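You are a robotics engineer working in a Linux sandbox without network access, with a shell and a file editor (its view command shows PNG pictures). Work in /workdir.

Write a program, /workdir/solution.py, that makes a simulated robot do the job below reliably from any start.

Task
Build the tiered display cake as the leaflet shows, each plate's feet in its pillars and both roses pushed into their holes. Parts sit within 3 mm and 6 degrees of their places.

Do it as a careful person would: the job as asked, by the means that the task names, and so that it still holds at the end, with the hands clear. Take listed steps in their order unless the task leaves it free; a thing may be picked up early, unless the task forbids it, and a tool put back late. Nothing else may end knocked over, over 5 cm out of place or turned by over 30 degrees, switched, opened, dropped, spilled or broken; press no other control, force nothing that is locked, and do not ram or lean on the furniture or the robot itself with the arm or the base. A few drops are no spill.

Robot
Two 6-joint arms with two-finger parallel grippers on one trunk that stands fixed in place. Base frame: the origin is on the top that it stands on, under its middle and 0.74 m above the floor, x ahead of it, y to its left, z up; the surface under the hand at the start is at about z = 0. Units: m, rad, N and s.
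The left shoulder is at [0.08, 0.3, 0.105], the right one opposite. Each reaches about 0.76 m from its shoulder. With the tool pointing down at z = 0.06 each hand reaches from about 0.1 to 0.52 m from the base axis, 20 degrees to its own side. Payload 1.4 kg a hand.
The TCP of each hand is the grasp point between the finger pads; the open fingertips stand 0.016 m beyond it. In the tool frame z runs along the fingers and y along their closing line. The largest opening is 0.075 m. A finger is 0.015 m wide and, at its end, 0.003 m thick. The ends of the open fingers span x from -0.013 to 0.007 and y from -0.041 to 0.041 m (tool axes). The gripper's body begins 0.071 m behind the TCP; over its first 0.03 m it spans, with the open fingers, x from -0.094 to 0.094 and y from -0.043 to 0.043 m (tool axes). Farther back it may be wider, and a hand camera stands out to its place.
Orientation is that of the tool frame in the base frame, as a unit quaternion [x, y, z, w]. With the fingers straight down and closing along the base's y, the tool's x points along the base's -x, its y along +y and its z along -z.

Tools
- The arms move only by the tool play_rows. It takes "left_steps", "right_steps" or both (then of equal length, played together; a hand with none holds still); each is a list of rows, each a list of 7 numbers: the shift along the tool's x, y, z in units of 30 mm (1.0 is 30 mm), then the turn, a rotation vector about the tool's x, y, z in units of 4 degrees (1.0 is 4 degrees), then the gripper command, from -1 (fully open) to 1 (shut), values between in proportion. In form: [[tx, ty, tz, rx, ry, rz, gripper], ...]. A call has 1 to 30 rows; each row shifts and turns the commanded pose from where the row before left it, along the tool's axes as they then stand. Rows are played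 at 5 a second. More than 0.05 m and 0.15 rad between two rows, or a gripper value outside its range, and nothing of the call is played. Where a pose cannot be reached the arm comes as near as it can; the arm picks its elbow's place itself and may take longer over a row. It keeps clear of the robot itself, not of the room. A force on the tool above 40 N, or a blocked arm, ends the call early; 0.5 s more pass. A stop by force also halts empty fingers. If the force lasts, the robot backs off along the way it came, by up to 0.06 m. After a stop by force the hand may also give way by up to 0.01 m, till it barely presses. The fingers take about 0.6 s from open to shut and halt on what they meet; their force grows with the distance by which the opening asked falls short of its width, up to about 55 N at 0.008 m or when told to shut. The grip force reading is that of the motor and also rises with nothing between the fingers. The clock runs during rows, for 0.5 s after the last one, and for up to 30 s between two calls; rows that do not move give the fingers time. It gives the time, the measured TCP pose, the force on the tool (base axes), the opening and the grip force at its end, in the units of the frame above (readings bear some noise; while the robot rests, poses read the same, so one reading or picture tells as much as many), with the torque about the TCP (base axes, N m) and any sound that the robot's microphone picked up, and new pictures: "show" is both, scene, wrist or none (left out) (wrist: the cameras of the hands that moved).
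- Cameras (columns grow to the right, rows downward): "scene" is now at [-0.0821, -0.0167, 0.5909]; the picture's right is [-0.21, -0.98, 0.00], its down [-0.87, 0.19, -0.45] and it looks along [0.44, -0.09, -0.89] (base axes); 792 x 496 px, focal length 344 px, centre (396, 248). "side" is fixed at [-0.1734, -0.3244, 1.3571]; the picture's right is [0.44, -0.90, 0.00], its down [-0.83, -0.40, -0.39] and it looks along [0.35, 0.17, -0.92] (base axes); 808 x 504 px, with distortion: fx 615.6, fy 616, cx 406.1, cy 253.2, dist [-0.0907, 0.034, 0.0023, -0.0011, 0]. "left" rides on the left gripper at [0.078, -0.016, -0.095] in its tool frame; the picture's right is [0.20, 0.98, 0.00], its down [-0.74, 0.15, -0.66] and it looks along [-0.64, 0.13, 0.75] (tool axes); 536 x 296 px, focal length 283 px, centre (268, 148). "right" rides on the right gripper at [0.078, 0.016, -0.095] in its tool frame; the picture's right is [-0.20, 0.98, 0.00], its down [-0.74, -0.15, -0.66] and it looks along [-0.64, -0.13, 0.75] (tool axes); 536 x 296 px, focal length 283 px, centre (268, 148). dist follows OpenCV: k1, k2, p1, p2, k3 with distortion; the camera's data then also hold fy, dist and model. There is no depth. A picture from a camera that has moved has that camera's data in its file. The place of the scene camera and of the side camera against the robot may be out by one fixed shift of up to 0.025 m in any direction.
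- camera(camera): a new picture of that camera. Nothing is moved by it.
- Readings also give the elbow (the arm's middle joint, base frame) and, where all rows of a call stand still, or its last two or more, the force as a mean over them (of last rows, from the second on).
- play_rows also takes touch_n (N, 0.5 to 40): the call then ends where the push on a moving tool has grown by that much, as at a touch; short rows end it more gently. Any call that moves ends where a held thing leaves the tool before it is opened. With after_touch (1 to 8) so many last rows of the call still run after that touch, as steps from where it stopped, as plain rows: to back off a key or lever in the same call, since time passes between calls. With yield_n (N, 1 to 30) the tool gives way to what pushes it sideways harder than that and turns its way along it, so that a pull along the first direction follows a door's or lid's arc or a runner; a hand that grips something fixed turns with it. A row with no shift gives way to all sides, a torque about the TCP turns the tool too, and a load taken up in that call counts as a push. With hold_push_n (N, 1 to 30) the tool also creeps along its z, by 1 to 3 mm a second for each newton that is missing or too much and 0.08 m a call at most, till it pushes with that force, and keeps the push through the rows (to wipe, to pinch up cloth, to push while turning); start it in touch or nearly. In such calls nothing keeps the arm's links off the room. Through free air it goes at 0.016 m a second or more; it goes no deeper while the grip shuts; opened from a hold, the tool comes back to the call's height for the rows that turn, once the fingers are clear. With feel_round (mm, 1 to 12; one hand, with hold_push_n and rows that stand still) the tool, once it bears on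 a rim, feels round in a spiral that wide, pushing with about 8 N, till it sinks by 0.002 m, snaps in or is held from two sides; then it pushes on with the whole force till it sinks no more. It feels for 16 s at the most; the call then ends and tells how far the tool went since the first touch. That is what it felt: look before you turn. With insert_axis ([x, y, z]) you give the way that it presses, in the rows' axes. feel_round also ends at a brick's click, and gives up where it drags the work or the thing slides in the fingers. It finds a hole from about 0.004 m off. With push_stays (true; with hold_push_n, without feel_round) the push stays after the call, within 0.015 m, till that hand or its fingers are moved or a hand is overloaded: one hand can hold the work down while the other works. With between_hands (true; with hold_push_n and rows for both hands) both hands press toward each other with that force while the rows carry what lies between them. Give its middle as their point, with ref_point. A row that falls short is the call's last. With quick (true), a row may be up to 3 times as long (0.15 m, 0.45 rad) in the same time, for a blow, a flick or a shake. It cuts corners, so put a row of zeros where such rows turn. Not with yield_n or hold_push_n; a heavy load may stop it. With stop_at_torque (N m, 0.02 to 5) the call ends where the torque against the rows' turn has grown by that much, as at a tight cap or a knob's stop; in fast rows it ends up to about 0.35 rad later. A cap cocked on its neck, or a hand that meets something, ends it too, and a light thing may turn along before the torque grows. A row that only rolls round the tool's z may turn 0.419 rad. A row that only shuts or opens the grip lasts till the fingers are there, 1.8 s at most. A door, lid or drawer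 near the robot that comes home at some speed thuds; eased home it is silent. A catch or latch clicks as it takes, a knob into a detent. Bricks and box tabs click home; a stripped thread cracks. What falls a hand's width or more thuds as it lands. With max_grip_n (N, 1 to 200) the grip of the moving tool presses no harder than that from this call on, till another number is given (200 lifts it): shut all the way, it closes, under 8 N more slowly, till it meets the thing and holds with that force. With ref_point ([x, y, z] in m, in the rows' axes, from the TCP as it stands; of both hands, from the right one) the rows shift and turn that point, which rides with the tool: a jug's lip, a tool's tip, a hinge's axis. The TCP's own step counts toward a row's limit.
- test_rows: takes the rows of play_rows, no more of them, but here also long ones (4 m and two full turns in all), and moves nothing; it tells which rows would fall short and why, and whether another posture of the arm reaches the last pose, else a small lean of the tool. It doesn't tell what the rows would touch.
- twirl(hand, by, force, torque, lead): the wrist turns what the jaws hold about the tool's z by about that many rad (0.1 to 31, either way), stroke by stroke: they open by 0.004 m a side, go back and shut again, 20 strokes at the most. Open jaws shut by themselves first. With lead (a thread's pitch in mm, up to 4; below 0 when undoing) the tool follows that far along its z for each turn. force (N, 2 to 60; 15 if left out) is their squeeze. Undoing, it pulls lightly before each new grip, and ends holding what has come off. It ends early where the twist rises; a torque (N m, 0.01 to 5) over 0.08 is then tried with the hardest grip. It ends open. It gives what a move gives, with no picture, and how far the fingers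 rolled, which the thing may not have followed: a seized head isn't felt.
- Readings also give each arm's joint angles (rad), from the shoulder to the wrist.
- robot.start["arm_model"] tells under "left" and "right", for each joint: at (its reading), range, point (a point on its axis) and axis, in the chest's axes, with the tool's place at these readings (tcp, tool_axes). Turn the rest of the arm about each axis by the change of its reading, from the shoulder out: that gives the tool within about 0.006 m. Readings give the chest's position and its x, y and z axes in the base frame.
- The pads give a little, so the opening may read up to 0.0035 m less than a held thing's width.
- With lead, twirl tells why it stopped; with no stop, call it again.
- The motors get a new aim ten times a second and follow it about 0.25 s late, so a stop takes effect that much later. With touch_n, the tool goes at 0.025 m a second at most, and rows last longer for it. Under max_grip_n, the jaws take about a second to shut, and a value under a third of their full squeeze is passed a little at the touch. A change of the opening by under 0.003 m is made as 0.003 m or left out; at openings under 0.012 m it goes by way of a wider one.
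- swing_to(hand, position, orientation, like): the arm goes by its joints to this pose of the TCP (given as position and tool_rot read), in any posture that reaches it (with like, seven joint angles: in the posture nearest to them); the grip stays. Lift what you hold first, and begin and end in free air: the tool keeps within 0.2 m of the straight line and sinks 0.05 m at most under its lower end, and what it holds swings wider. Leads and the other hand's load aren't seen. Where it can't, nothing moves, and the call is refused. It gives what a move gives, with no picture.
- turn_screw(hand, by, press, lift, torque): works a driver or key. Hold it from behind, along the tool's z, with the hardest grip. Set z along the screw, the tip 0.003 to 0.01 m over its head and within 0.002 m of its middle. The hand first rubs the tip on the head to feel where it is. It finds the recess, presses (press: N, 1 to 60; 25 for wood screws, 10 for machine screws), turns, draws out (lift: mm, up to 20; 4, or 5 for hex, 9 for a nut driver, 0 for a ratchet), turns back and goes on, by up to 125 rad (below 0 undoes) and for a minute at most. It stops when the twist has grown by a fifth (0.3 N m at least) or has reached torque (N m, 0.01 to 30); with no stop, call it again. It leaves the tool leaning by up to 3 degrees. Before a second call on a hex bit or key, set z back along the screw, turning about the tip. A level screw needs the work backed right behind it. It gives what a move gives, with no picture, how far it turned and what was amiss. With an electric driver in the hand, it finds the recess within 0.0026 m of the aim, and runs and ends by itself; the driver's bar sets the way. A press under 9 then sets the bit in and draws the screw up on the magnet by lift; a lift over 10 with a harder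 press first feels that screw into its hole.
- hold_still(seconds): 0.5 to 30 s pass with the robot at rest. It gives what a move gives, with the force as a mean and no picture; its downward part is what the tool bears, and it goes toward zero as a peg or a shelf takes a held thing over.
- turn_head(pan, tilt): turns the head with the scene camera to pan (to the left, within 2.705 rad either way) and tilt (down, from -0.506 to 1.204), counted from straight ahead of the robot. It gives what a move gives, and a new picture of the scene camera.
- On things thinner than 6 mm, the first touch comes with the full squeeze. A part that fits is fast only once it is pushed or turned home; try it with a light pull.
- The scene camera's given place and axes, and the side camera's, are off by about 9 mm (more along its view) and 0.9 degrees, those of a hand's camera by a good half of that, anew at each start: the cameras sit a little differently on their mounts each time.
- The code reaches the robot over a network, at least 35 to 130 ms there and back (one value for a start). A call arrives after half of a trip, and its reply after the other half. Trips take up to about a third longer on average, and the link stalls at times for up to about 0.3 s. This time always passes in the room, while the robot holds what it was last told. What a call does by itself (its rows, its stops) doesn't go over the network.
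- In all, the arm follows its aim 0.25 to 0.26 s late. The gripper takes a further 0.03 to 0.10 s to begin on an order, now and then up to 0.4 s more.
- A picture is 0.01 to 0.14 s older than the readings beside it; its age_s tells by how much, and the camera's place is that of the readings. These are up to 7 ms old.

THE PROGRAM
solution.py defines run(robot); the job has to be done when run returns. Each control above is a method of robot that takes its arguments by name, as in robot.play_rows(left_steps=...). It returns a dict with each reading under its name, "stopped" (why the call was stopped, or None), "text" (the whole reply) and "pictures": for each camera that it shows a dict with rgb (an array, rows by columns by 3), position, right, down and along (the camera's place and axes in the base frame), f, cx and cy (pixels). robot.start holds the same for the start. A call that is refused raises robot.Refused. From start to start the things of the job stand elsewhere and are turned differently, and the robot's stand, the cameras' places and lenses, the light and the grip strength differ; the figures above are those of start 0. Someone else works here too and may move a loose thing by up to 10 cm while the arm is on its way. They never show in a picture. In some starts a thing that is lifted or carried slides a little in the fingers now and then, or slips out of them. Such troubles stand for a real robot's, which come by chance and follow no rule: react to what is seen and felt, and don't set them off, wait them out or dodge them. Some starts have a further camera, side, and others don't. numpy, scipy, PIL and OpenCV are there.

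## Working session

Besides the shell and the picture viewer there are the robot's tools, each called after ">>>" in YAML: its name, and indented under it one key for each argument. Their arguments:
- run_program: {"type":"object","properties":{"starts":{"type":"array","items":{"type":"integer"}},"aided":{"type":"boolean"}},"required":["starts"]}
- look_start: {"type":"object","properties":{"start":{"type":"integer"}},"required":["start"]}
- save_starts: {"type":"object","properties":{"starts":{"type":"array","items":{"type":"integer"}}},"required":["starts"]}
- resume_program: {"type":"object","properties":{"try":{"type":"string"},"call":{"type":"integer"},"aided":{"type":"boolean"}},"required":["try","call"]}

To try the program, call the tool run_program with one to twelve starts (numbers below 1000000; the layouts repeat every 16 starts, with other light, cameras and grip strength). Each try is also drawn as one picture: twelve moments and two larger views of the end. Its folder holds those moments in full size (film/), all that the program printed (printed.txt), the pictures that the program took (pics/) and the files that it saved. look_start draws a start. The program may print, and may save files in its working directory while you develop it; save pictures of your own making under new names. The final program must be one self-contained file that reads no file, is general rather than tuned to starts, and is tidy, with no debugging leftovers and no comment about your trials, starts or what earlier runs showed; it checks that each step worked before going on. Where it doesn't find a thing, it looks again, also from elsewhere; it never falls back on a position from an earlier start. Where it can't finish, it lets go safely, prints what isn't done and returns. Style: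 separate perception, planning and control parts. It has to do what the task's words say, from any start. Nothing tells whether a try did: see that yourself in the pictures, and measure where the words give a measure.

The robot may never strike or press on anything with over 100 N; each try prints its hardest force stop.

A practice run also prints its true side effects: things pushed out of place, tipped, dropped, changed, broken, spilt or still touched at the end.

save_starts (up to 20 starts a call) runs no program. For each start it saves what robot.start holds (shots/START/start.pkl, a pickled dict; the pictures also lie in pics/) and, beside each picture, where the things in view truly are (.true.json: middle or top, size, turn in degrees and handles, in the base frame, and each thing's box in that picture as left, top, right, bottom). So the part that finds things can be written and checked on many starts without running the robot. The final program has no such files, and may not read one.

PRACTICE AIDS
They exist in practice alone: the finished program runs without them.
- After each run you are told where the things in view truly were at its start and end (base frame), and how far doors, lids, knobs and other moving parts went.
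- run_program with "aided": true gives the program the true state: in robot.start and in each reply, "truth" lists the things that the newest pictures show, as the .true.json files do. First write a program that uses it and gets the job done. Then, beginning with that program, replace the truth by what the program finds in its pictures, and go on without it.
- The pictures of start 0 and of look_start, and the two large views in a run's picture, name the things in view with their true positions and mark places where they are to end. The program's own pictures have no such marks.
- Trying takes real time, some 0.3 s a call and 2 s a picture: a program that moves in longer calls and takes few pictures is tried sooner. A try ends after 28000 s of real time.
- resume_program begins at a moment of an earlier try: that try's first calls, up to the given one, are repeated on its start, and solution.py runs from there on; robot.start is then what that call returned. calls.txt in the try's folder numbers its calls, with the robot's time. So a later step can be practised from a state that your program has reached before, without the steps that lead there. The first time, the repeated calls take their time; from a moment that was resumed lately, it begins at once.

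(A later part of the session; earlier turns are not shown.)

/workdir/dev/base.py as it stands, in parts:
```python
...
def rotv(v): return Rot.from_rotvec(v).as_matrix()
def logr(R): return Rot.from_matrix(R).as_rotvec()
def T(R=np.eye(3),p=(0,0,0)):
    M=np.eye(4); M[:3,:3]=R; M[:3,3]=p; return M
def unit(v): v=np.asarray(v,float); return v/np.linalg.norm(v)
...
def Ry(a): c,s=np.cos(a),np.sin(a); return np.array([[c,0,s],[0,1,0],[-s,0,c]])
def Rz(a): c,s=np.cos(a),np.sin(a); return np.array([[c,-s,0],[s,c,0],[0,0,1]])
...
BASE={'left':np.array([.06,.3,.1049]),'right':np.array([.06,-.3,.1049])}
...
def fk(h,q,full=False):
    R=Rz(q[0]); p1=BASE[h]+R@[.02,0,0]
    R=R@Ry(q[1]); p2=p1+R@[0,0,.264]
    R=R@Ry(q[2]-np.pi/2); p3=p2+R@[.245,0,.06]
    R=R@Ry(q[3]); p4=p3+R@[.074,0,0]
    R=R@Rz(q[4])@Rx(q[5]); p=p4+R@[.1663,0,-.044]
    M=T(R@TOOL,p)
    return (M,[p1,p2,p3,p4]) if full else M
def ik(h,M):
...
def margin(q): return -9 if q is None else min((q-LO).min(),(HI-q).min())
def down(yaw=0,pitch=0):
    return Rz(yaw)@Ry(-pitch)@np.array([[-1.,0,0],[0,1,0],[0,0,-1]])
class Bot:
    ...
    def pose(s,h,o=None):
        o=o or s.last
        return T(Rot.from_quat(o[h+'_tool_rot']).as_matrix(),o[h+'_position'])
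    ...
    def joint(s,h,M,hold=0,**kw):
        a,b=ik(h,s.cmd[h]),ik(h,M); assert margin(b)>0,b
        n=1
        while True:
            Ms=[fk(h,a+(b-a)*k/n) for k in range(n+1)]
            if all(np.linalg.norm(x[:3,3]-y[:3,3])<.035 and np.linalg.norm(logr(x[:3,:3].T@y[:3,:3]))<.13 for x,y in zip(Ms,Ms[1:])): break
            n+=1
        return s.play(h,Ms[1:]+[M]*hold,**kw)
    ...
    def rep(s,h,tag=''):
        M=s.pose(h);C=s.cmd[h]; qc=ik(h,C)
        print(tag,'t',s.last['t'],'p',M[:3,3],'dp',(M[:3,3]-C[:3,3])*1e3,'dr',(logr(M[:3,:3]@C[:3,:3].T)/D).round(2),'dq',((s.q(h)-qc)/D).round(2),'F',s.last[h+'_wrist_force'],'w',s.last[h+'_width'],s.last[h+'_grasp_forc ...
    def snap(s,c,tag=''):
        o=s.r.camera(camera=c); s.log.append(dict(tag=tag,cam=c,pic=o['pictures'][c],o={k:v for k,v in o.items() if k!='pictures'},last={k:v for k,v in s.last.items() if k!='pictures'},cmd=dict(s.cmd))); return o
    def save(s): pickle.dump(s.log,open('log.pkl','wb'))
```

View /tmp/z.png

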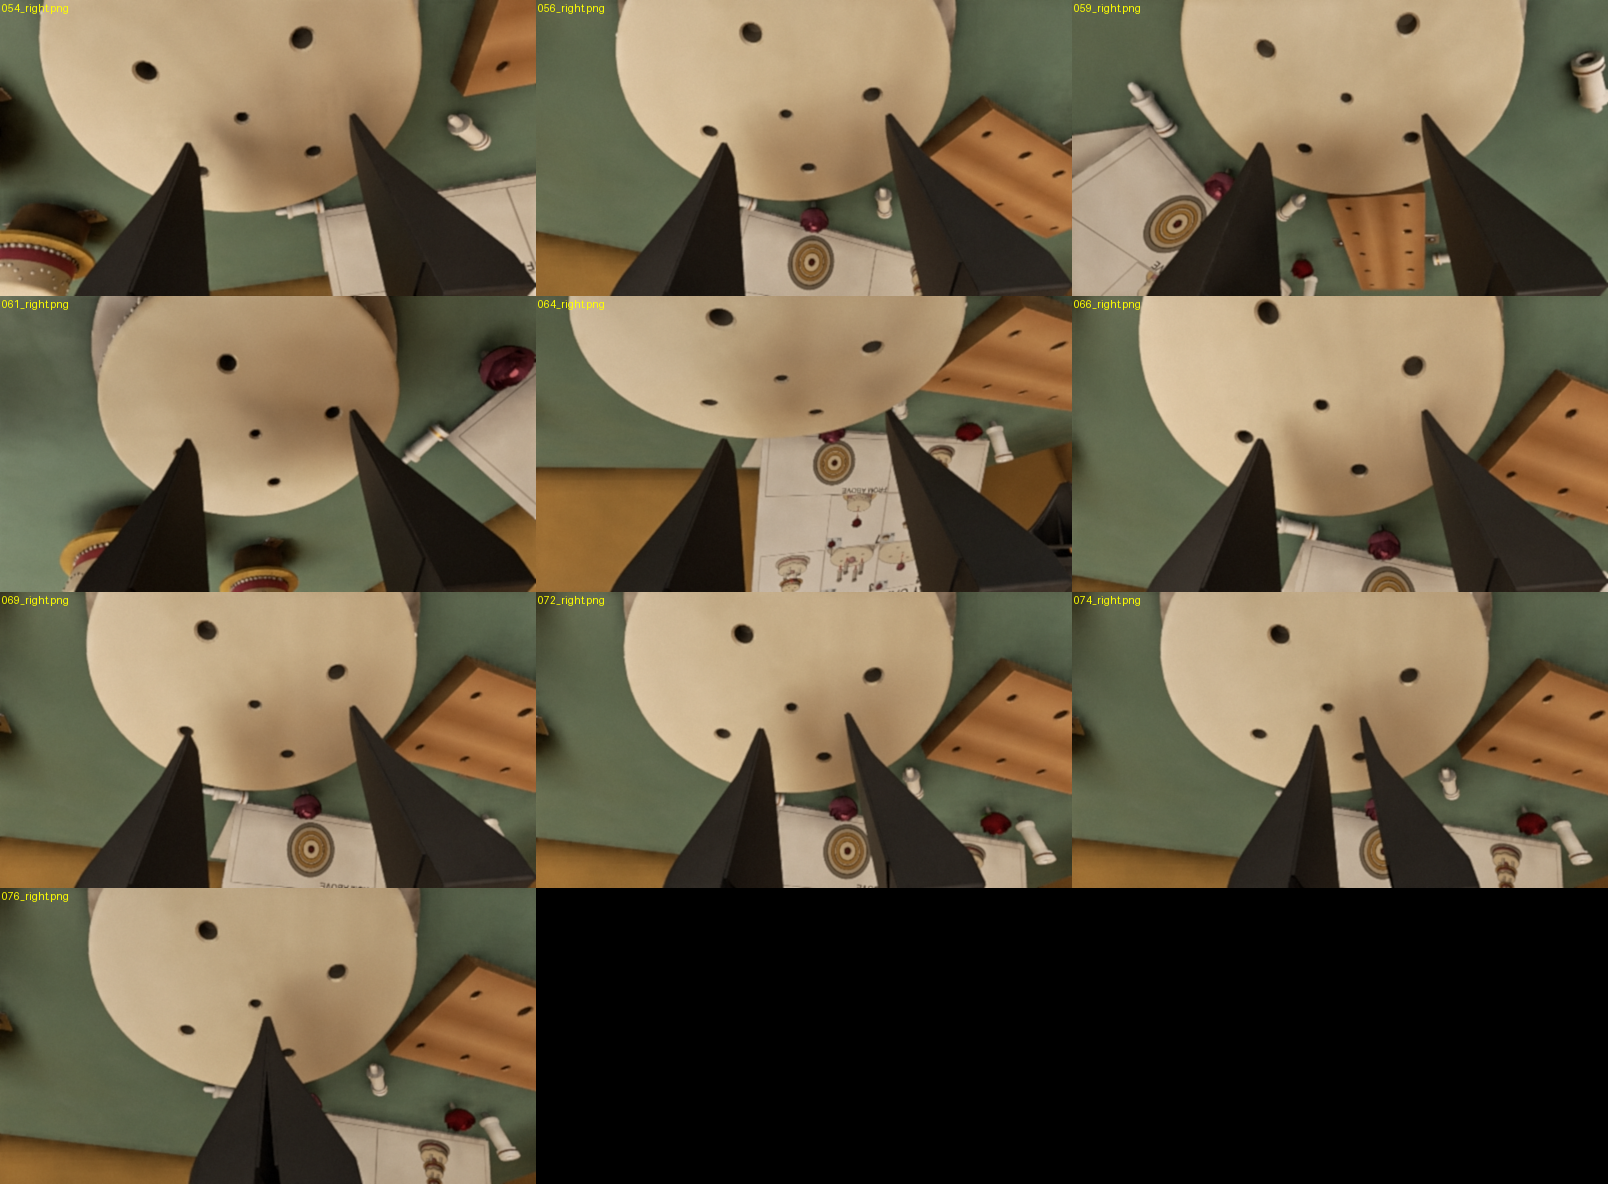

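```bash
cd /workdir; cat > dev/p2.py <<'E'
def camT(p): return T(Rot.from_matrix(np.c_[p['right'],p['down'],p['along']]).as_matrix(),p['position'])
def run(robot):
    b=Bot(robot); rng=np.random.default_rng(0)
    th=robot.start['truth']
    if isinstance(th,dict): print(list(th))
    cake=np.array([t for t in (th['things'] if isinstance(th,dict) and 'things' in th else th) if t['name']=='bottom cake tier'][0]['centre']); cake[2]=.064
    X={h:np.linalg.inv(b.pose(h))@camT(robot.start['pictures'][h]) for h in BASE}
    print(X)
    park={h:T(down(s*.3,45*D),(.25,s*.38,.27)) for h,s in(('left',1),('right',-1))}
    for h in BASE: b.joint(h,park[h])
    b.snap('scene')
    for h in BASE:
        poses=[]
        while len(poses)<40:
            R=rotv(unit([*rng.normal(size=2),0])*rng.uniform(0,50*D))@down(rng.uniform(-3.2,3.2))
            C=R@X[h][:3,:3]
            if C[2,2]>-.45: continue
            c=cake-C@unit([0,-.17,1])*rng.uniform(.17,.25); M=T(C,c)@np.linalg.inv(X[h])
            q=ik(h,M)
            if margin(q)<.05 or M[2,3]<.11: continue
            P=np.array(fk(h,q,True)[1])
            if P[2:,0].max()>.48 or P[2:,2].min()<.17: continue
            poses.append((q,M))
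        cur=b.q(h)
        b.g[h]=-1
        while poses:
            i=np.argmin([np.abs(q-cur).sum() for q,M in poses]); cur,M=poses.pop(i)
            b.joint(h,M,hold=2); b.rep(h); b.snap(h,'cal')
        b.joint(h,park[h])
    b.save()
E
cat dev/base.py dev/p2.py > solution.py; python3 -c "
import pickle
L=pickle.load(open('runs/003_start0/log.pkl','rb')); print(L[0]['o'])" | cut -c1-600
```

```text
{'stopped': None, 'text': 'taken', 'taken': '', 'truth': [{'name': 'middle cake tier', 'centre': [0.29, -0.4, 0.063], 'size': [0.156, 0.156, 0.055], 'yaw': -90.0, 'tilt': 0, 'foot_top_z': [0.035, 0.09]}, {'name': 'top cake tier', 'centre': [0.455, -0.405, 0.06], 'size': [0.11, 0.11, 0.049], 'yaw': -90.0, 'tilt': 0, 'foot_top_z': [0.035, 0.084]}, {'name': 'tall pillar', 'centre': [0.188, 0.064, 0.032], 'size': [0.022, 0.022, 0.063], 'yaw': -111.0, 'tilt': 0, 'foot_top_z': [0.0, 0.063]}, {'name': 'short pillar', 'centre': [0.136, -0.097, 0.009], 'size': [0.018, 0.018, 0.053], 'yaw': 26.0, 'tilt'
```

>>> run_program:
  starts: [7,10,11]
  aided: true

```text
start 7: the program ran to its end; ended at 164 s after 166 calls; force stops 0; side effects: none; picture: runs/004_start7/film.png
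truly, at the start (base frame, m): middle cake tier middle [0.29, -0.3, 0.063], turned -90.0 degrees; top cake tier middle [0.455, -0.305, 0.06], turned -90.0 degrees; tall pillar middle [0.421, 0.132, 0.032], turned 97.0 degrees; short pillar middle [0.201, 0.188, 0.009], turned 178.0 degrees; tall pillar middle [0.156, 0.184, 0.032], turned -37.0 degrees; short pillar middle [0.148, 0.28, 0.009], turned -130.0 degrees; tall pillar middle [0.421, 0.295, 0.011], turned -104.0 degrees; short pillar middle [0.438, 0.342, 0.009], turned 163.0 degrees; tall pillar middle [0.425, 0.201, 0.032], turned 160.0 degrees; short pillar middle [0.168, 0.109, 0.009], turned -86.0 degrees; pink sugar rose middle [0.249, 0.461, 0.019], turned -154.0 degrees; red sugar rose middle [0.406, 0.269, 0.013], turned -156.0 degrees; leaflet middle [0.59, 0.172, 0.133], turned -84.0 degrees; bottom cake tier middle [0.31, -0.05, 0.032], turned -90.0 degrees
truly, at the end (base frame, m): middle cake tier middle [0.29, -0.3, 0.063], turned -90.0 degrees; top cake tier middle [0.455, -0.305, 0.06], turned -90.0 degrees; tall pillar middle [0.421, 0.132, 0.032], turned 97.0 degrees; short pillar middle [0.201, 0.188, 0.009], turned 178.0 degrees; tall pillar middle [0.156, 0.184, 0.032], turned -37.0 degrees; short pillar middle [0.148, 0.28, 0.009], turned -130.0 degrees; tall pillar middle [0.421, 0.295, 0.011], turned -104.0 degrees; short pillar middle [0.438, 0.342, 0.009], turned 163.0 degrees; tall pillar middle [0.425, 0.201, 0.032], turned 160.0 degrees; short pillar middle [0.168, 0.109, 0.009], turned -86.0 degrees; pink sugar rose middle [0.249, 0.461, 0.019], turned -154.0 degrees; red sugar rose middle [0.406, 0.269, 0.013], turned -156.0 degrees; bottom cake tier middle [0.31,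 -0.05, 0.032], turned -90.0 degrees; leaflet middle [0.59, 0.172, 0.133], turned -84.0 degrees
[0.38 0.25 0.34] dq [-0.08 -0.04  0.47 -0.82  0.41 -0.55] F [1.5, 1.3, 0.4] w 0.075 0.1
 t 136.8 p [ 0.2797 -0.0487  0.1143] dp [-0.9275 -1.8953 -1.9201] dr [-0.6   0.1   0.28] dq [ 0.09 -0.07  0.49 -0.03 -0.25 -0.33] F [0.6, 0.5, 0.9] w 0.075 0.0
 t 138.8 p [ 0.2615 -0.0373  0.1375] dp [ 0.0523 -1.0396 -1.5696] dr [-0.25  0.16 -0.03] dq [-0.15  0.03  0.26 -0.04  0.03 -0.13] F [0.8, 0.1, 0.5] w 0.075 0.1
 t 140.6 p [ 0.217  -0.0464  0.1515] dp [-0.4646  1.9699 -0.4855] dr [ 0.44  0.37 -0.23] dq [-0.02  0.21  0.04 -0.22  0.47  0.36] F [0.5, 0.6, 0.0] w 0.075 0.0
 t 142.7 p [ 0.2533 -0.0038  0.162 ] dp [-1.232  -0.4666 -0.0266] dr [-0.07 -0.49  0.41] dq [ 0.25 -0.49  0.64 -0.45 -0.4  -0.2 ] F [-3.4, -5.4, -4.5] w 0.075 0.0
 t 144.3 p [ 0.2799 -0.0045  0.1649] dp [-1.111  -0.4223  0.433 ] dr [-0.21 -0.3   0.26] dq [ 0.33 -0.18  0.22 -0.03 -0.49 -0.08] F [-0.9, -1.3, -0.6] w 0.075 0.0
 t 145.9 p [ 0.2987 -0.0331  0.1142] dp [-2.0452  0.5053  1.2569] dr [ 0.39 -0.26 -0.07] dq [ 0.23 -0.55  0.58 -0.31  0.14  0.38] F [-1.2, -0.6, 0.1] w 0.075 0.0
 t 147.6 p [ 0.304  -0.0407  0.1182] dp [-1.342  -0.4781 -1.3948] dr [-0.47 -0.    0.21] dq [ 0.26  0.06  0.17  0.18 -0.4  -0.02] F [-1.5, -0.4, -1.8] w 0.075 0.0
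 t 149.2 p [ 0.3142 -0.0394  0.145 ] dp [-0.7838 -0.3116 -2.0502] dr [-0.38  0.01  0.3 ] dq [ 0.15  0.11  0.28 -0.03 -0.2  -0.17] F [0.3, 0.5, -0.7] w 0.075 0.0
 t 150.6 p [ 0.3256 -0.0523  0.131 ] dp [0.7639 0.4214 2.7191] dr [ 0.23 -0.6  -0.1 ] dq [ 0.02 -0.44 -0.03 -0.23 -0.06  0.14] F [0.1, 0.3, 0.9] w 0.075 0.1
 t 152.8 p [ 0.2613 -0.0787  0.174 ] dp [-1.5312 -1.335  -0.2071] dr [0.21 0.45 0.05] dq [-0.46 -0.27  0.27  0.32  0.54 -0.15] F [1.2, -0.3, 0.0] w 0.075 0.0
 t 154.4 p [ 0.2573 -0.0636  0.1453] dp [-1.0416  0.2819  0.5608] dr [ 0.51 -0.    0.02] dq [ 0.11 -0.39  0.44 -0.32  0.17  0.38] F [-1.2, -1.3, -0.2] w 0.075 0.0
 t 156.2 p [ 0.2654 -0.0883  0.1552] dp [-1.2925 -1.3952 -0.7945] dr [-0.37 -0.13 -0.01] dq [-0.08 -0.41  0.29  0.31 -0.29 -0.27] F [0.1, 0.3, -0.6] w 0.075 0.1
 t 157.6 p [ 0.2855 -0.0924  0.1351] dp [-2.5591 -1.7309 -3.0685] dr [-0.39  0.68 -0.37] dq [-0.04 -0.46  0.73  0.34 -0.26  0.21] F [-1.8, 0.0, -0.7] w 0.075 0.0
 t 160.2 p [ 0.2414 -0.0928  0.1323] dp [-0.754  -0.3917  1.1186] dr [0.51 0.13 0.24] dq [-0.39 -0.23  0.08  0.07  0.74 -0.11] F [1.5, 0.3, 0.3] w 0.075 0.1
 t 161.6 p [ 0.2412 -0.0944  0.1429] dp [-1.9698 -1.2693 -1.7171] dr [ 0.24  0.24 -0.04] dq [-0.25 -0.45  0.73 -0.13  0.4   0.07] F [0.2, -0.4, -0.4] w 0.075 0.1

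start 10: the program ran to its end; ended at 171 s after 166 calls; force stops 0; side effects: none; picture: runs/004_start10/film.png
truly, at the start (base frame, m): middle cake tier middle [0.29, -0.3, 0.063], turned -90.0 degrees; top cake tier middle [0.455, -0.305, 0.06], turned -90.0 degrees; tall pillar middle [0.103, 0.061, 0.032], turned -42.0 degrees; short pillar middle [0.154, 0.433, 0.009], turned 15.0 degrees; tall pillar middle [0.408, 0.108, 0.011], turned -92.0 degrees; short pillar middle [0.203, 0.266, 0.009], turned 4.0 degrees; tall pillar middle [0.247, 0.08, 0.011], turned 126.0 degrees; short pillar middle [0.231, 0.144, 0.009], turned -39.0 degrees; tall pillar middle [0.398, 0.38, 0.032], turned -130.0 degrees; short pillar middle [0.316, 0.41, 0.009], turned -170.0 degrees; pink sugar rose middle [0.42, 0.166, 0.019], turned 85.0 degrees; red sugar rose middle [0.175, 0.161, 0.019], turned 126.0 degrees; leaflet middle [0.561, 0.204, 0.133], turned -89.0 degrees; bottom cake tier middle [0.31, -0.05, 0.032], turned -90.0 degrees
truly, at the end (base frame, m): middle cake tier middle [0.29, -0.3, 0.063], turned -90.0 degrees; top cake tier middle [0.455, -0.305, 0.06], turned -90.0 degrees; tall pillar middle [0.103, 0.061, 0.032], turned -42.0 degrees; short pillar middle [0.154, 0.433, 0.009], turned 15.0 degrees; tall pillar middle [0.408, 0.108, 0.011], turned -92.0 degrees; short pillar middle [0.203, 0.266, 0.009], turned 4.0 degrees; tall pillar middle [0.247, 0.08, 0.011], turned 126.0 degrees; short pillar middle [0.231, 0.144, 0.009], turned -39.0 degrees; tall pillar middle [0.398, 0.38, 0.032], turned -130.0 degrees; short pillar middle [0.316, 0.41, 0.009], turned -170.0 degrees; pink sugar rose middle [0.42, 0.166, 0.019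], turned 85.0 degrees; red sugar rose middle [0.175, 0.161, 0.019], turned 126.0 degrees; bottom cake tier middle [0.31, -0.05, 0.032], turned -90.0 degrees; leaflet middle [0.561, 0.204, 0.133], turned -89.0 degrees
2 -0.43 -0.3 ] dq [-0.09 -0.28  0.1  -0.08 -0.19  0.13] F [0.1, -0.1, 0.4] w 0.075 0.0
 t 142.2 p [ 0.2362 -0.0439  0.1442] dp [ 1.5842  0.6973 -2.0762] dr [0.07 0.27 0.05] dq [-0.27  0.36  0.09 -0.39  0.18 -0.34] F [-1.1, -0.9, 0.3] w 0.075 0.1
 t 144.2 p [ 0.2811 -0.0477  0.1148] dp [ 0.3613 -0.939  -1.7629] dr [-0.58 -0.12  0.05] dq [ 0.1   0.2   0.08 -0.05 -0.37 -0.09] F [0.9, 0.0, -0.8] w 0.075 0.0
 t 146.4 p [ 0.2625 -0.0376  0.1376] dp [ 0.9306 -1.2868 -1.8178] dr [-0.55  0.    0.02] dq [-0.12  0.36  0.01  0.   -0.27 -0.27] F [0.9, 1.2, 0.6] w 0.075 0.2
 t 148.2 p [ 0.2179 -0.0476  0.151 ] dp [ 0.3505  0.6655 -1.3594] dr [-0.07  0.42 -0.09] dq [-0.13  0.35 -0.07 -0.01  0.36  0.02] F [1.6, 0.7, 1.3] w 0.075 0.1
 t 150.2 p [ 0.2547 -0.0038  0.1611] dp [-0.0218 -0.4935 -1.2693] dr [-0.01 -0.39  0.31] dq [ 0.1  -0.3   0.65 -0.65 -0.28 -0.29] F [-0.8, -2.4, -0.2] w 0.075 0.0
 t 151.9 p [ 0.2818 -0.0049  0.1644] dp [ 0.5834 -0.7548 -0.3876] dr [-0.24 -0.56  0.36] dq [ 0.08 -0.21  0.45 -0.4  -0.49 -0.34] F [-1.1, -1.5, -0.8] w 0.075 0.1
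 t 153.5 p [ 0.2999 -0.0341  0.1132] dp [-0.9972 -0.4399 -0.0674] dr [ 0.12 -0.02 -0.1 ] dq [ 0.08 -0.4   0.62 -0.28  0.14  0.11] F [-1.9, -1.1, -0.8] w 0.075 0.0
 t 155.2 p [ 0.3059 -0.041   0.1172] dp [ 0.4186 -0.6207 -2.6903] dr [-0.45  0.25  0.47] dq [-0.11  0.46  0.07 -0.   -0.17 -0.5 ] F [0.3, 0.8, 0.1] w 0.075 0.1
 t 156.8 p [ 0.3157 -0.0397  0.1423] dp [ 0.5294 -0.4006 -4.9896] dr [-0.76 -0.14  0.47] dq [ 0.2   0.38  0.46 -0.5  -0.6  -0.24] F [-0.1, 0.6, 0.0] w 0.075 0.1
 t 158.2 p [ 0.3262 -0.0532  0.129 ] dp [ 1.176  -0.2319  0.5283] dr [-0.11 -0.92  0.05] dq [ 0.13 -0.35  0.15 -0.59 -0.51  0.08] F [0.1, 0.8, 0.3] w 0.075 0.0
 t 160.5 p [ 0.264  -0.0782  0.1739] dp [ 0.9905 -0.5731 -0.5406] dr [-0.08  0.23 -0.34] dq [-0.14  0.23 -0.07  0.06 -0.03  0.16] F [0.9, 0.5, 1.2] w 0.075 0.2
 t 162.2 p [ 0.2585 -0.0643  0.1444] dp [ 0.0564 -0.1883 -0.6188] dr [-0.05  0.2  -0.1 ] dq [-0.11  0.14 -0.02  0.06  0.12  0.03] F [1.7, 2.8, 1.3] w 0.075 0.0
 t 164.0 p [ 0.2666 -0.0874  0.155 ] dp [-0.21   -0.1715 -1.1616] dr [-0.71  0.04  0.14] dq [ 0.21  0.28 -0.35  0.61 -0.54 -0.46] F [0.6, 0.7, 0.6] w 0.075 0.1
 t 166.5 p [ 0.2424 -0.0935  0.1317] dp [ 0.1382 -0.901   0.2076] dr [ 0.04  0.13 -0.09] dq [-0.43 -0.06  0.04  0.08  0.23 -0.17] F [-0.1, 0.6, 0.0] w 0.075 0.0
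 t 167.9 p [ 0.2432 -0.0941  0.1436] dp [-0.1089 -0.8652 -1.3621] dr [ 0.28  0.16 -0.2 ] dq [-0.32 -0.13  0.54 -0.33  0.38  0.05] F [-1.2, 0.2, -1.6] w 0.075 0.1

start 11: the program ran to its end; ended at 173 s after 166 calls; force stops 0; side effects: none; picture: runs/004_start11/film.png
truly, at the start (base frame, m): middle cake tier middle [0.29, -0.3, 0.063], turned -90.0 degrees; top cake tier middle [0.455, -0.305, 0.06], turned -90.0 degrees; tall pillar middle [0.424, 0.193, 0.032], turned 142.0 degrees; short pillar middle [0.479, 0.415, 0.009], turned -136.0 degrees; tall pillar middle [0.396, 0.136, 0.032], turned 122.0 degrees; short pillar middle [0.164, 0.08, 0.009], turned -171.0 degrees; tall pillar middle [0.189, 0.405, 0.032], turned -1.0 degrees; short pillar middle [0.363, 0.448, 0.009], turned 176.0 degrees; tall pillar middle [0.234, 0.269, 0.032], turned 133.0 degrees; short pillar middle [0.39, 0.265, 0.009], turned 119.0 degrees; pink sugar rose middle [0.419, 0.328, 0.019], turned -34.0 degrees; red sugar rose middle [0.134, 0.002, 0.019], turned -139.0 degrees; leaflet middle [0.582, 0.143, 0.133], turned -82.0 degrees; bottom cake tier middle [0.31, -0.05, 0.032], turned -90.0 degrees
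truly, at the end (base frame, m): middle cake tier middle [0.29, -0.3, 0.063], turned -90.0 degrees; top cake tier middle [0.455, -0.305, 0.06], turned -90.0 degrees; tall pillar middle [0.424, 0.193, 0.032], turned 142.0 degrees; short pillar middle [0.479, 0.415, 0.009], turned -136.0 degrees; tall pillar middle [0.396, 0.136, 0.032], turned 122.0 degrees; short pillar middle [0.164, 0.08, 0.009], turned -171.0 degrees; tall pillar middle [0.189, 0.405, 0.032], turned -1.0 degrees; short pillar middle [0.363, 0.448, 0.009], turned 176.0 degrees; tall pillar middle [0.234, 0.269, 0.032], turned 133.0 degrees; short pillar middle [0.39, 0.265, 0.009], turned 119.0 degrees; pink sugar rose middle [0.419, 0.328, 0.019], turned -34.0 degrees; red sugar rose middle [0.134, 0.002, 0.019], turned -139.0 degrees; bottom cake tier middle [0.31, -0.05, 0.032], turned -90.0 degrees; leaflet middle [0.582, 0.143, 0.133], turned -82.0 degrees
] dq [-0.15  0.76 -0.57  0.5   0.05  0.11] F [1.0, 1.3, 0.3] w 0.0749 0.0
 t 141.1 p [ 0.2999 -0.0777  0.1328] dp [ 0.4545  0.3591 -1.6056] dr [-0.13  0.71 -0.16] dq [-0.31  0.67 -0.51  0.39  0.51 -0.03] F [0.5, 1.4, 1.1] w 0.0749 0.0
 t 143.0 p [ 0.3006 -0.0656  0.1405] dp [ 0.2167 -0.2688  0.7721] dr [ 0.56 -0.12 -0.36] dq [-0.09 -0.42  0.31 -0.43  0.1   0.16] F [-0.2, -1.1, -0.1] w 0.0749 0.1
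 t 144.7 p [ 0.3045 -0.0657  0.1629] dp [-1.7677 -0.0687 -4.8304] dr [-0.    0.08 -0.41] dq [ 0.22 -0.04  1.13 -0.85  0.06  0.58] F [0.5, 0.2, -0.3] w 0.0749 0.0
 t 147.4 p [ 0.2912 -0.0872  0.1211] dp [ 0.42    0.2418 -1.7579] dr [-0.61  0.25  0.27] dq [ 0.08  0.63 -0.22  0.17 -0.09 -0.21] F [1.2, 1.2, 1.4] w 0.0749 0.0
 t 149.7 p [ 0.2581 -0.0725  0.1292] dp [0.3097 0.5302 0.3399] dr [0.48 0.18 0.01] dq [-0.2  -0.21  0.04 -0.36  0.34 -0.12] F [0.6, -1.0, 0.3] w 0.0749 0.1
 t 152.6 p [ 0.2966 -0.0557  0.123 ] dp [0.4594 0.2394 0.2693] dr [ 0.17 -0.39  0.39] dq [ 0.04 -0.32  0.38 -0.5  -0.16 -0.36] F [-1.5, -1.3, -1.2] w 0.0749 0.0
 t 154.1 p [ 0.2882 -0.0721  0.1467] dp [ 1.5868  1.7168 -1.0485] dr [-0.09 -0.45  0.37] dq [ 0.16  0.24 -0.02 -0.44 -0.43 -0.14] F [1.4, 1.8, 0.4] w 0.0749 0.2
 t 155.4 p [ 0.2988 -0.0702  0.1307] dp [-0.4239 -0.5827  1.5668] dr [-0.08 -0.34 -0.2 ] dq [ 0.11 -0.31  0.18  0.04 -0.41  0.33] F [-1.1, -0.9, -0.6] w 0.0749 0.0
 t 157.9 p [ 0.2356 -0.0449  0.1458] dp [ 0.8334 -0.5642 -0.779 ] dr [-0.04  0.25  0.03] dq [-0.27 -0.12  0.25 -0.3   0.18 -0.34] F [0.1, 0.6, -0.4] w 0.0749 0.0
 t 160.8 p [ 0.2546 -0.0043  0.1589] dp [-0.3589 -0.8456 -3.8399] dr [-0.61 -0.03  0.32] dq [ 0.15  0.08  0.75 -0.49 -0.29 -0.24] F [0.3, -0.1, -0.9] w 0.0749 0.1
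 t 162.6 p [ 0.2801 -0.0051  0.1648] dp [-1.3285 -0.735  -0.3002] dr [-0.11 -0.36  0.27] dq [ 0.24 -0.56  0.82 -0.46 -0.21  0.  ] F [-1.6, -1.1, -1.4] w 0.0749 0.1
 t 164.3 p [ 0.2987 -0.0335  0.1152] dp [-2.3774  0.1275  1.7816] dr [ 0.16  0.08 -0.1 ] dq [ 0.15 -0.32  0.07  0.37  0.2   0.24] F [0.2, 1.1, 0.8] w 0.0749 0.1
 t 166.0 p [ 0.3045 -0.04    0.118 ] dp [-1.1682  0.4446 -2.0412] dr [-0.7   0.27  0.46] dq [ 0.32  0.55 -0.27  0.47 -0.4  -0.07] F [1.1, 0.9, 0.9] w 0.0749 0.1
 t 167.7 p [ 0.3141 -0.0402  0.1448] dp [-1.2665 -0.6755 -2.6381] dr [-0.45  0.06  0.57] dq [ 0.13  0.08  0.4  -0.15 -0.32 -0.36] F [-1.2, 1.1, 0.3] w 0.0749 0.1
 t 169.2 p [ 0.3246 -0.0535  0.1307] dp [-0.6283 -0.361   2.1541] dr [-0.04 -0.83  0.06] dq [ 0.17 -0.72  0.2  -0.23 -0.45  0.12] F [-0.4, 0.2, -0.8] w 0.0749 0.1
```

```bash
cd /workdir; cat > dev/cal1.py <<'E'
exec(open('/workdir/dev/base.py').read())
import cv2,sys,itertools
from scipy import ndimage as ni
from scipy.optimize import least_squares as lsq
def camT(p): return T(Rot.from_matrix(np.c_[p['right'],p['down'],p['along']]).as_matrix(),p['position'])
def proj(C,P,f=282.8):
    Q=(P-C[:3,3])@C[:3,:3]; return Q[...,:2]/Q[...,2:]*f+[267.5,147.5]
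def holes(rgb):
    g=rgb[...,0].astype(np.float32)
    bg=cv2.morphologyEx(cv2.GaussianBlur(g,(0,0),1),cv2.MORPH_CLOSE,cv2.getStructuringElement(cv2.MORPH_ELLIPSE,(31,31)))
    r=g/np.maximum(bg,1); n,lab,st,c=cv2.connectedComponentsWithStats(((r<.6)&(bg>110)).astype(np.uint8))
    out=[]
    for i in range(1,n):
        if not 12<st[i,4]<700: continue
        m=ni.binary_dilation(lab==i,iterations=2); ring=ni.binary_dilation(m,iterations=4)&~ni.binary_dilation(m,iterations=2)
        if r[ring].min()<.8: continue
        if st[i,0]<2 or st[i,1]<2: continue
        w=np.clip((.8-r)/.4,0,1)*m; y,x=ni.center_of_mass(w); out.append((x,y,w.sum()))
    return np.array(out)
def pert(C,x): return C@T(rotv(x[3:]),x[:3])
a=.0368
H=np.array([[0,0,0],[a,a,0],[-a,a,0],[-a,-a,0],[a,-a,0]])
def rim(C,g,R,w):
    t=np.linspace(0,2*np.pi,120,endpoint=False); u=np.c_[np.cos(t),np.sin(t),0*t]
    far=((u*R-C[:3,3])*u).sum(1)>0.005
    p=proj(C,u*R); tg=proj(C,np.c_[np.cos(t+.01),np.sin(t+.01),0*t]*R)-p; n=np.c_[tg[:,1],-tg[:,0]]; n/=np.linalg.norm(n,axis=1)[:,None]
    n*=np.sign(((proj(C,u*R*1.01)-p)*n).sum(1))[:,None]
    s=np.arange(-w,w+.01,.25); q=p[:,None]+s[None,:,None]*n[:,None]
    v=ni.map_coordinates(g,[q[...,1],q[...,0]],order=1,cval=np.nan); d=-ni.gaussian_filter1d(v,3,axis=1,order=1)*4
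    ok=far&np.isfinite(d).all(1); d=np.nan_to_num(d); k=d.argmax(1); ok&=(d.max(1)>10)&(k>2)&(k<len(s)-3)
    return q[np.arange(len(t)),k][ok]
def back(C,p):
    d=np.c_[(p-[267.5,147.5])/282.8,np.ones(len(p))]@C[:3,:3].T; return C[:3,3]-d*(C[2,3]/d[:,2:])
def rimres(C,e,R):
    P=back(C,e); P=P/np.linalg.norm(P,axis=1)[:,None]*R; p=proj(C,P); tg=proj(C,P@Rz(.001).T)-p; tg/=np.linalg.norm(tg,axis=1)[:,None]
    return (e-p)[:,0]*tg[:,1]-(e-p)[:,1]*tg[:,0]
if __name__=='__main__':
  res={}
  for run in sys.argv[1:]:
    L=[l for l in pickle.load(open(run+'/log.pkl','rb')) if l['tag']=='cal']; out=[]
    for l in L:
        C0=T(p=(-.31,.05,-.064))@camT(l['pic']); d=holes(l['pic']['rgb'])
        if len(d)<4: continue
        p=proj(C0,H); best=None
        for i in range(5):
            for j in range(len(d)):
                sh=d[j,:2]-p[i]
                if np.hypot(*sh)>45: continue
                e=np.linalg.norm((p+sh)[:,None]-d[None,:,:2],axis=2); sc=np.minimum(e.min(1),22).sum()
                if best is None or sc<best[0]: best=(sc,e)
        if best is None: continue
        e=best[1]; ok=e.min(1)<22; j=e.argmin(1)
        if ok.sum()<4: continue
        hp,hd=H[ok],d[j[ok],:2]
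        r=lsq(lambda x:(proj(pert(C0,x),hp)-hd).ravel(),np.zeros(6),x_scale=.01); C=pert(C0,r.x)
        g=l['pic']['rgb'][...,0].astype(float); R=.095
        for w in(12,4):
            ed=rim(C,g,R,w)
            r=lsq(lambda x:np.r_[3*(proj(pert(C,x[:6]),hp)-hd).ravel(),rimres(pert(C,x[:6]),ed,x[6])],np.r_[np.zeros(6),R],x_scale=.01,loss='cauchy',f_scale=.5); C=pert(C,r.x[:6]); R=r.x[6]
        out.append(dict(h=l['cam'],C0=C0,C=C,R=R,hp=hp,hd=hd,ed=ed,last=l['last'],cmd=l['cmd'],rms=np.median(abs(r.fun)),ha=d[j[ok],2]))
    print(run,len(out),np.median([o['R'] for o in out]),np.std([o['R'] for o in out]),np.median([o['rms'] for o in out]))
    for h in BASE:
        E=np.array([np.r_[(o['C']-o['C0'])[:3,3]*1e3,logr(o['C0'][:3,:3].T@o['C'][:3,:3])/D] for o in out if o['h']==h]); print(h,len(E),np.median(E,0).round(1),E.std(0).round(1))
    res[run]=out
  pickle.dump(res,open('/tmp/cal.pkl','wb'))
E
python3 dev/cal1.py runs/004_start7 runs/004_start10 runs/004_start11
```

```text
runs/004_start7 78 0.09416250097441392 0.00021670133821477818 0.09673576411165939
left 40 [-10.8   1.8   5.8  -0.8   0.6   1.8] [6.9 6.7 4.2 1.1 1.2 0.9]
right 38 [-10.6   5.8   0.2  -1.7   2.2   1.1] [2.4 3.3 5.4 2.1 2.  1.5]
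runs/004_start10 69 0.09413141969665788 0.00022681675760003744 0.12285395555032179
left 34 [-9.5 -9.3 -4.9 -2.4 -0.3  1.7] [4.  3.6 4.2 1.7 2.9 2.1]
right 35 [ 5.   5.8 -3.8 -1.4 -0.9 -1. ] [6.7 4.  3.  1.7 0.8 0.6]
runs/004_start11 78 0.09407661183936308 0.0002062971236062311 0.09884883291701357
left 38 [-5.7 -0.7  3.1 -0.4 -0.3  1.1] [1.8 2.1 1.3 0.4 0.5 0.4]
right 40 [-5.9 -1.5  0.8 -0.4 -0.5 -0.1] [4.  4.  1.7 0.2 0.3 0.3]
```

```bash
cd /workdir; cat > dev/cal2.py <<'E'
__name__='x'
exec(open('/workdir/dev/cal1.py').read())
res=pickle.load(open('/tmp/cal.pkl','rb'))
def tau(h,q):
    M,P=fk(h,q,True); p1,p2,p3,p4=P
    ms=[(1.2,(p1+p2)/2,1),(.85,(p2+p3)/2,2),(.46,(p3+p4)/2,3),(.35,p4+.035*M[:3,2],4),(.55,p4+.085*M[:3,2]+.008*M[:3,0],5)]
    ay=Rz(q[0])[:,1]; a4=(Rz(q[0])@Ry(q[1]+q[2]+q[3]-np.pi/2))[:,2]
    ax=[None,ay,ay,ay,a4,M[:3,2]]; pt=[None,p1,p2,p3,p4,p4]
    return np.array([0]+[sum(np.cross(c-pt[j],[0,0,-9.81*m])@ax[j] for m,c,k in ms if k>=j) for j in range(1,6)])
for run,out in res.items():
  for h in BASE:
    O=[o for o in out if o['h']==h and o['rms']<.2 and abs(o['R']-.0941)<.0006]
    for o in O:
        o['M']=T(Rot.from_quat(o['last'][h+'_tool_rot']).as_matrix(),o['last'][h+'_position']); o['q']=ik(h,o['M']); o['tau']=tau(h,o['q']); o['dq']=o['q']-ik(h,o['cmd'][h])
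    Xs=[np.linalg.inv(o['M'])@T(p=(.31,-.05,.064))@o['C0'] for o in O]; X=T(Rot.from_matrix([x[:3,:3] for x in Xs]).mean().as_matrix(),np.mean([x[:3,3] for x in Xs],0))
    def f(x,mode):
        r=[]
        for o in O:
            q=o['q']+np.r_[x[6:11],0]
            if mode>0: q=q+np.r_[0,x[12:17]]*o['tau']
            if mode>1: q=q+x[17:23]*o['dq']+np.r_[0,0,0,x[23:26]]*np.tanh(o['tau']/.05)
            if mode>2: q=q+x[26:32]*(o['q']-[0,.3,1.5,1,0,0])
            C=fk(h,q)@pert(X,x[:6]); Ct=o['C'].copy(); Ct[:3,3]=Ct[:3,3]*(1+x[11])+[.31,-.05,.064]
            r.append(np.r_[(C-Ct)[:3,3]*1e3,logr(Ct[:3,:3].T@C[:3,:3])/D*3])
        return np.r_[np.ravel(r),x*3]
    for mode in(0,1,2,3):
        r=lsq(f,np.zeros(32),args=(mode,)); x=r.x
        print(run[-7:],h,len(O),'res',(r.fun[:-32].reshape(-1,6).std(0)/[1,1,1,3,3,3]).round(2),'X',(x[:3]*1e3).round(1),(x[3:6]/D).round(1),'off',(x[6:11]/D).round(1),'sc',x[11].round(4), 'comp',(x[12:17]/D).round(2) if mode else '',(x[17:23].round(2),(x[23:26]/D).round(2)) if mode>1 else '',x[26:].round(3) if mode>2 else '')
print(X)
E
python3 dev/cal2.py
```

```text
_start7 left 28 res [0.95 0.93 1.37 0.41 0.34 0.19] X [  0.7  -2.3 -11.3] [-0.1  0.4  0.1] off [-1.6 -0.4  1.  -1.9  1.9] sc -0.017 comp   
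_start7 left 28 res [0.9  0.99 1.09 0.4  0.34 0.2 ] X [  0.7  -2.5 -10.7] [-0.1  0.4  0. ] off [-1.6 -1.1  3.4 -2.   2. ] sc -0.0174 comp [ 0.1  -0.51  0.68  0.3  -1.41]  
_start7 left 28 res [0.77 0.99 1.09 0.39 0.32 0.2 ] X [  0.7  -2.6 -10.3] [-0.1  0.4  0. ] off [-1.6 -1.   3.5 -2.   2. ] sc -0.0202 comp [ 0.09 -0.52  0.62  1.03 -6.69] (array([ 0.31,  0.13,  0.03,  0.04, -0.17,  0.01]), array([ 0.03, -0.13,  0.25])) 
_start7 left 28 res [0.84 0.82 0.99 0.38 0.31 0.2 ] X [ 0.6 -1.3 -6. ] [-0.1  0.4  0.1] off [-2.3  3.3 -1.5 -2.1  1.9] sc -0.0508 comp [-0.54  0.66 -1.24  2.94 -4.23] (array([ 0.33,  0.12, -0.01, -0.02, -0.13, -0.03]), array([ 0.16, -0.16, -0.29])) [-0.015  0.043 -0.028 -0.03   0.014 -0.   ]
_start7 right 32 res [1.29 1.97 2.73 0.57 0.61 0.29] X [ 3.1 -2.5 18. ] [-0.1 -0.5  1.2] off [ 1.4 -2.4  3.2 -4.6  0.5] sc -0.1119 comp   
_start7 right 32 res [0.99 2.03 1.77 0.62 0.58 0.28] X [ 3.1 -0.7 11.8] [-0.3 -0.6  1.3] off [ 1.5 -2.4  9.9 -4.8  0.4] sc -0.0831 comp [ 0.01 -1.45  0.63 -0.53 16.16]  
_start7 right 32 res [1.11 2.16 1.7  0.57 0.49 0.25] X [ 3.2 -0.4 10.7] [-0.2 -0.7  1.4] off [ 1.6 -2.2 10.4 -4.9  0.4] sc -0.0783 comp [ 0.   -1.54  0.55 -0.89 -1.49] (array([-0.02,  0.41, -0.  , -0.37, -0.21,  0.04]), array([0.21, 0.12, 0.99])) 
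_start7 right 32 res [1.46 1.57 1.32 0.55 0.46 0.28] X [ 3.1  0.8 16.5] [-0.4 -0.5  1.4] off [ 2.1  8.1 -0.7 -5.   0.4] sc -0.1147 comp [-1.61  1.17 -1.21 -7.09 -0.04] (array([-0.13,  0.23, -0.07, -0.39, -0.22, -0.03]), array([0.18, 0.08, 0.61])) [-0.013  0.151 -0.056 -0.034 -0.063  0.   ]
start10 left 28 res [1.23 1.8  2.06 0.68 0.51 0.37] X [-0.3  1.3  7.7] [-0.2  1.1 -1.3] off [-2.9 -1.1  2.3 -4.5  3.3] sc -0.036 comp   
start10 left 28 res [1.21 1.77 1.67 0.67 0.51 0.41] X [-0.1  1.5  7.1] [-0.3  1.2 -1.3] off [-3.  -1.6  6.  -4.5  3.3] sc -0.0323 comp [ 0.08 -0.79  0.08 -0.26  6.62]  
start10 left 28 res [1.17 1.71 1.66 0.62 0.46 0.42] X [-0.1  1.6  8.1] [-0.3  1.2 -1.3] off [-3.  -1.6  6.3 -4.7  3.4] sc -0.0383 comp [ 0.07 -0.85  0.11 -0.27 -0.3 ] (array([ 0.28,  0.22,  0.48,  0.38, -0.21,  0.32]), array([0.2 , 0.03, 0.26])) 
start10 left 28 res [1.33 1.36 1.5  0.62 0.45 0.43] X [-0.   3.7 10.8] [-0.3  1.1 -1.3] off [-3.9 -4.2  3.2 -5.4  3.4] sc -0.0678 comp [ 0.49 -0.02 -0.12 -0.67  2.92] (array([ 0.18,  0.1 ,  0.32,  0.23, -0.32,  0.11]), array([ 0.1 , -0.01, -0.54])) [-0.019 -0.078 -0.039 -0.022 -0.01  -0.001]
start10 right 22 res [0.8  0.8  0.9  0.18 0.25 0.18] X [8.8 0.2 2.6] [-0.3 -0.4  0.1] off [ 0.6  0.6 -0.6  0.7 -2.1] sc 0.0114 comp   
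start10 right 22 res [0.63 0.71 0.54 0.16 0.23 0.16] X [ 8.9 -1.   3.6] [-0.3 -0.4  0.2] off [ 0.6  0.3 -5.6  1.2 -2.1] sc 0.0105 comp [ 0.08  0.96 -0.35  0.14  8.28]  
start10 right 22 res [0.63 0.71 0.53 0.15 0.2  0.15] X [ 8.9 -1.1  4.6] [-0.3 -0.5  0.2] off [ 0.6  0.3 -5.8  1.2 -2.1] sc 0.006 comp [ 0.09  1.01 -0.6   0.08 -0.46] (array([ 0.15,  0.15,  0.03, -0.04, -0.04, -0.11]), array([0.13, 0.01, 0.48])) 
start10 right 22 res [0.57 0.71 0.47 0.16 0.2  0.15] X [ 8.8 -0.5  4.6] [-0.3 -0.4  0.2] off [ 0.9  0.9 -3.8  0.7 -2.1] sc 0.0017 comp [-0.01  0.6  -0.26 -0.95 -0.53] (array([ 0.12,  0.15,  0.02, -0.02, -0.04, -0.18]), array([0.14, 0.05, 0.09])) [-0.006  0.006  0.004  0.009 -0.008 -0.001]
start11 left 28 res [0.98 0.8  1.38 0.35 0.24 0.2 ] X [-2.3  2.9 -4.8] [-0.2 -0.3  0.4] off [-0.7 -0.1  1.  -1.2  0.6] sc -0.0098 comp   
start11 left 28 res [0.95 0.87 1.29 0.33 0.26 0.2 ] X [-2.3  2.9 -5.2] [-0.3 -0.3  0.4] off [-0.7 -0.4  1.2 -1.1  0.6] sc -0.0067 comp [ 0.05 -0.06  0.05 -0.49  5.75]  
start11 left 28 res [0.81 0.9  1.13 0.33 0.23 0.2 ] X [-2.3  2.5 -3.4] [-0.3 -0.3  0.4] off [-0.7 -0.5  1.6 -1.2  0.6] sc -0.0152 comp [ 0.05 -0.15  0.28 -0.47 -4.69] (array([ 0.21,  0.29,  0.11,  0.01, -0.  ,  0.15]), array([0.02, 0.02, 0.55])) 
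start11 left 28 res [0.89 0.74 1.01 0.33 0.23 0.2 ] X [-2.3  2.6 -1.3] [-0.2 -0.3  0.4] off [-0.7  3.2 -2.6 -1.2  0.6] sc -0.0287 comp [-0.48  0.77 -0.42  1.38 -2.23] (array([0.24, 0.27, 0.1 , 0.03, 0.01, 0.14]), array([ 0.04, -0.05,  0.15])) [-0.001  0.046 -0.017 -0.014  0.014 -0.001]
start11 right 24 res [0.71 0.5  0.94 0.25 0.29 0.2 ] X [-1.8 -2.6 -2.6] [-0.5 -0.5  0. ] off [ 0.1  0.1  0.7 -0.6  0.2] sc -0.0243 comp   
start11 right 24 res [0.69 0.51 0.83 0.25 0.23 0.18] X [-1.8 -2.5 -4.1] [-0.6 -0.6  0.1] off [ 0.1 -0.1  1.3 -0.5  0.2] sc -0.0153 comp [ 0.04 -0.14 -0.04 -0.57  9.96]  
start11 right 24 res [0.63 0.48 0.76 0.23 0.23 0.15] X [-1.8 -2.7 -3. ] [-0.6 -0.6  0.1] off [ 0.1 -0.   0.8 -0.5  0.2] sc -0.0209 comp [ 0.03 -0.05 -0.32 -0.74  0.46] (array([ 0.18,  0.06,  0.18,  0.13, -0.03,  0.2 ]), array([0.14, 0.04, 0.55])) 
start11 right 24 res [0.56 0.43 0.68 0.22 0.2  0.14] X [-1.6 -3.8  0.2] [-0.5 -0.6  0. ] off [-0.1  8.7 -2.6  0.1  0.2] sc -0.033 comp [-1.32  0.67 -1.45  3.56  1.15] (array([ 0.23,  0.07,  0.23,  0.13, -0.02,  0.19]), array([ 0.17, -0.04,  0.85])) [ 0.005  0.144 -0.008 -0.02   0.037 -0.   ]
[[-0.2027 -0.7393 -0.6421  0.0773]
 [ 0.9792 -0.1534 -0.1325  0.0161]
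 [-0.0005 -0.6557  0.7551 -0.094 ]
 [ 0.      0.      0.      1.    ]]
```

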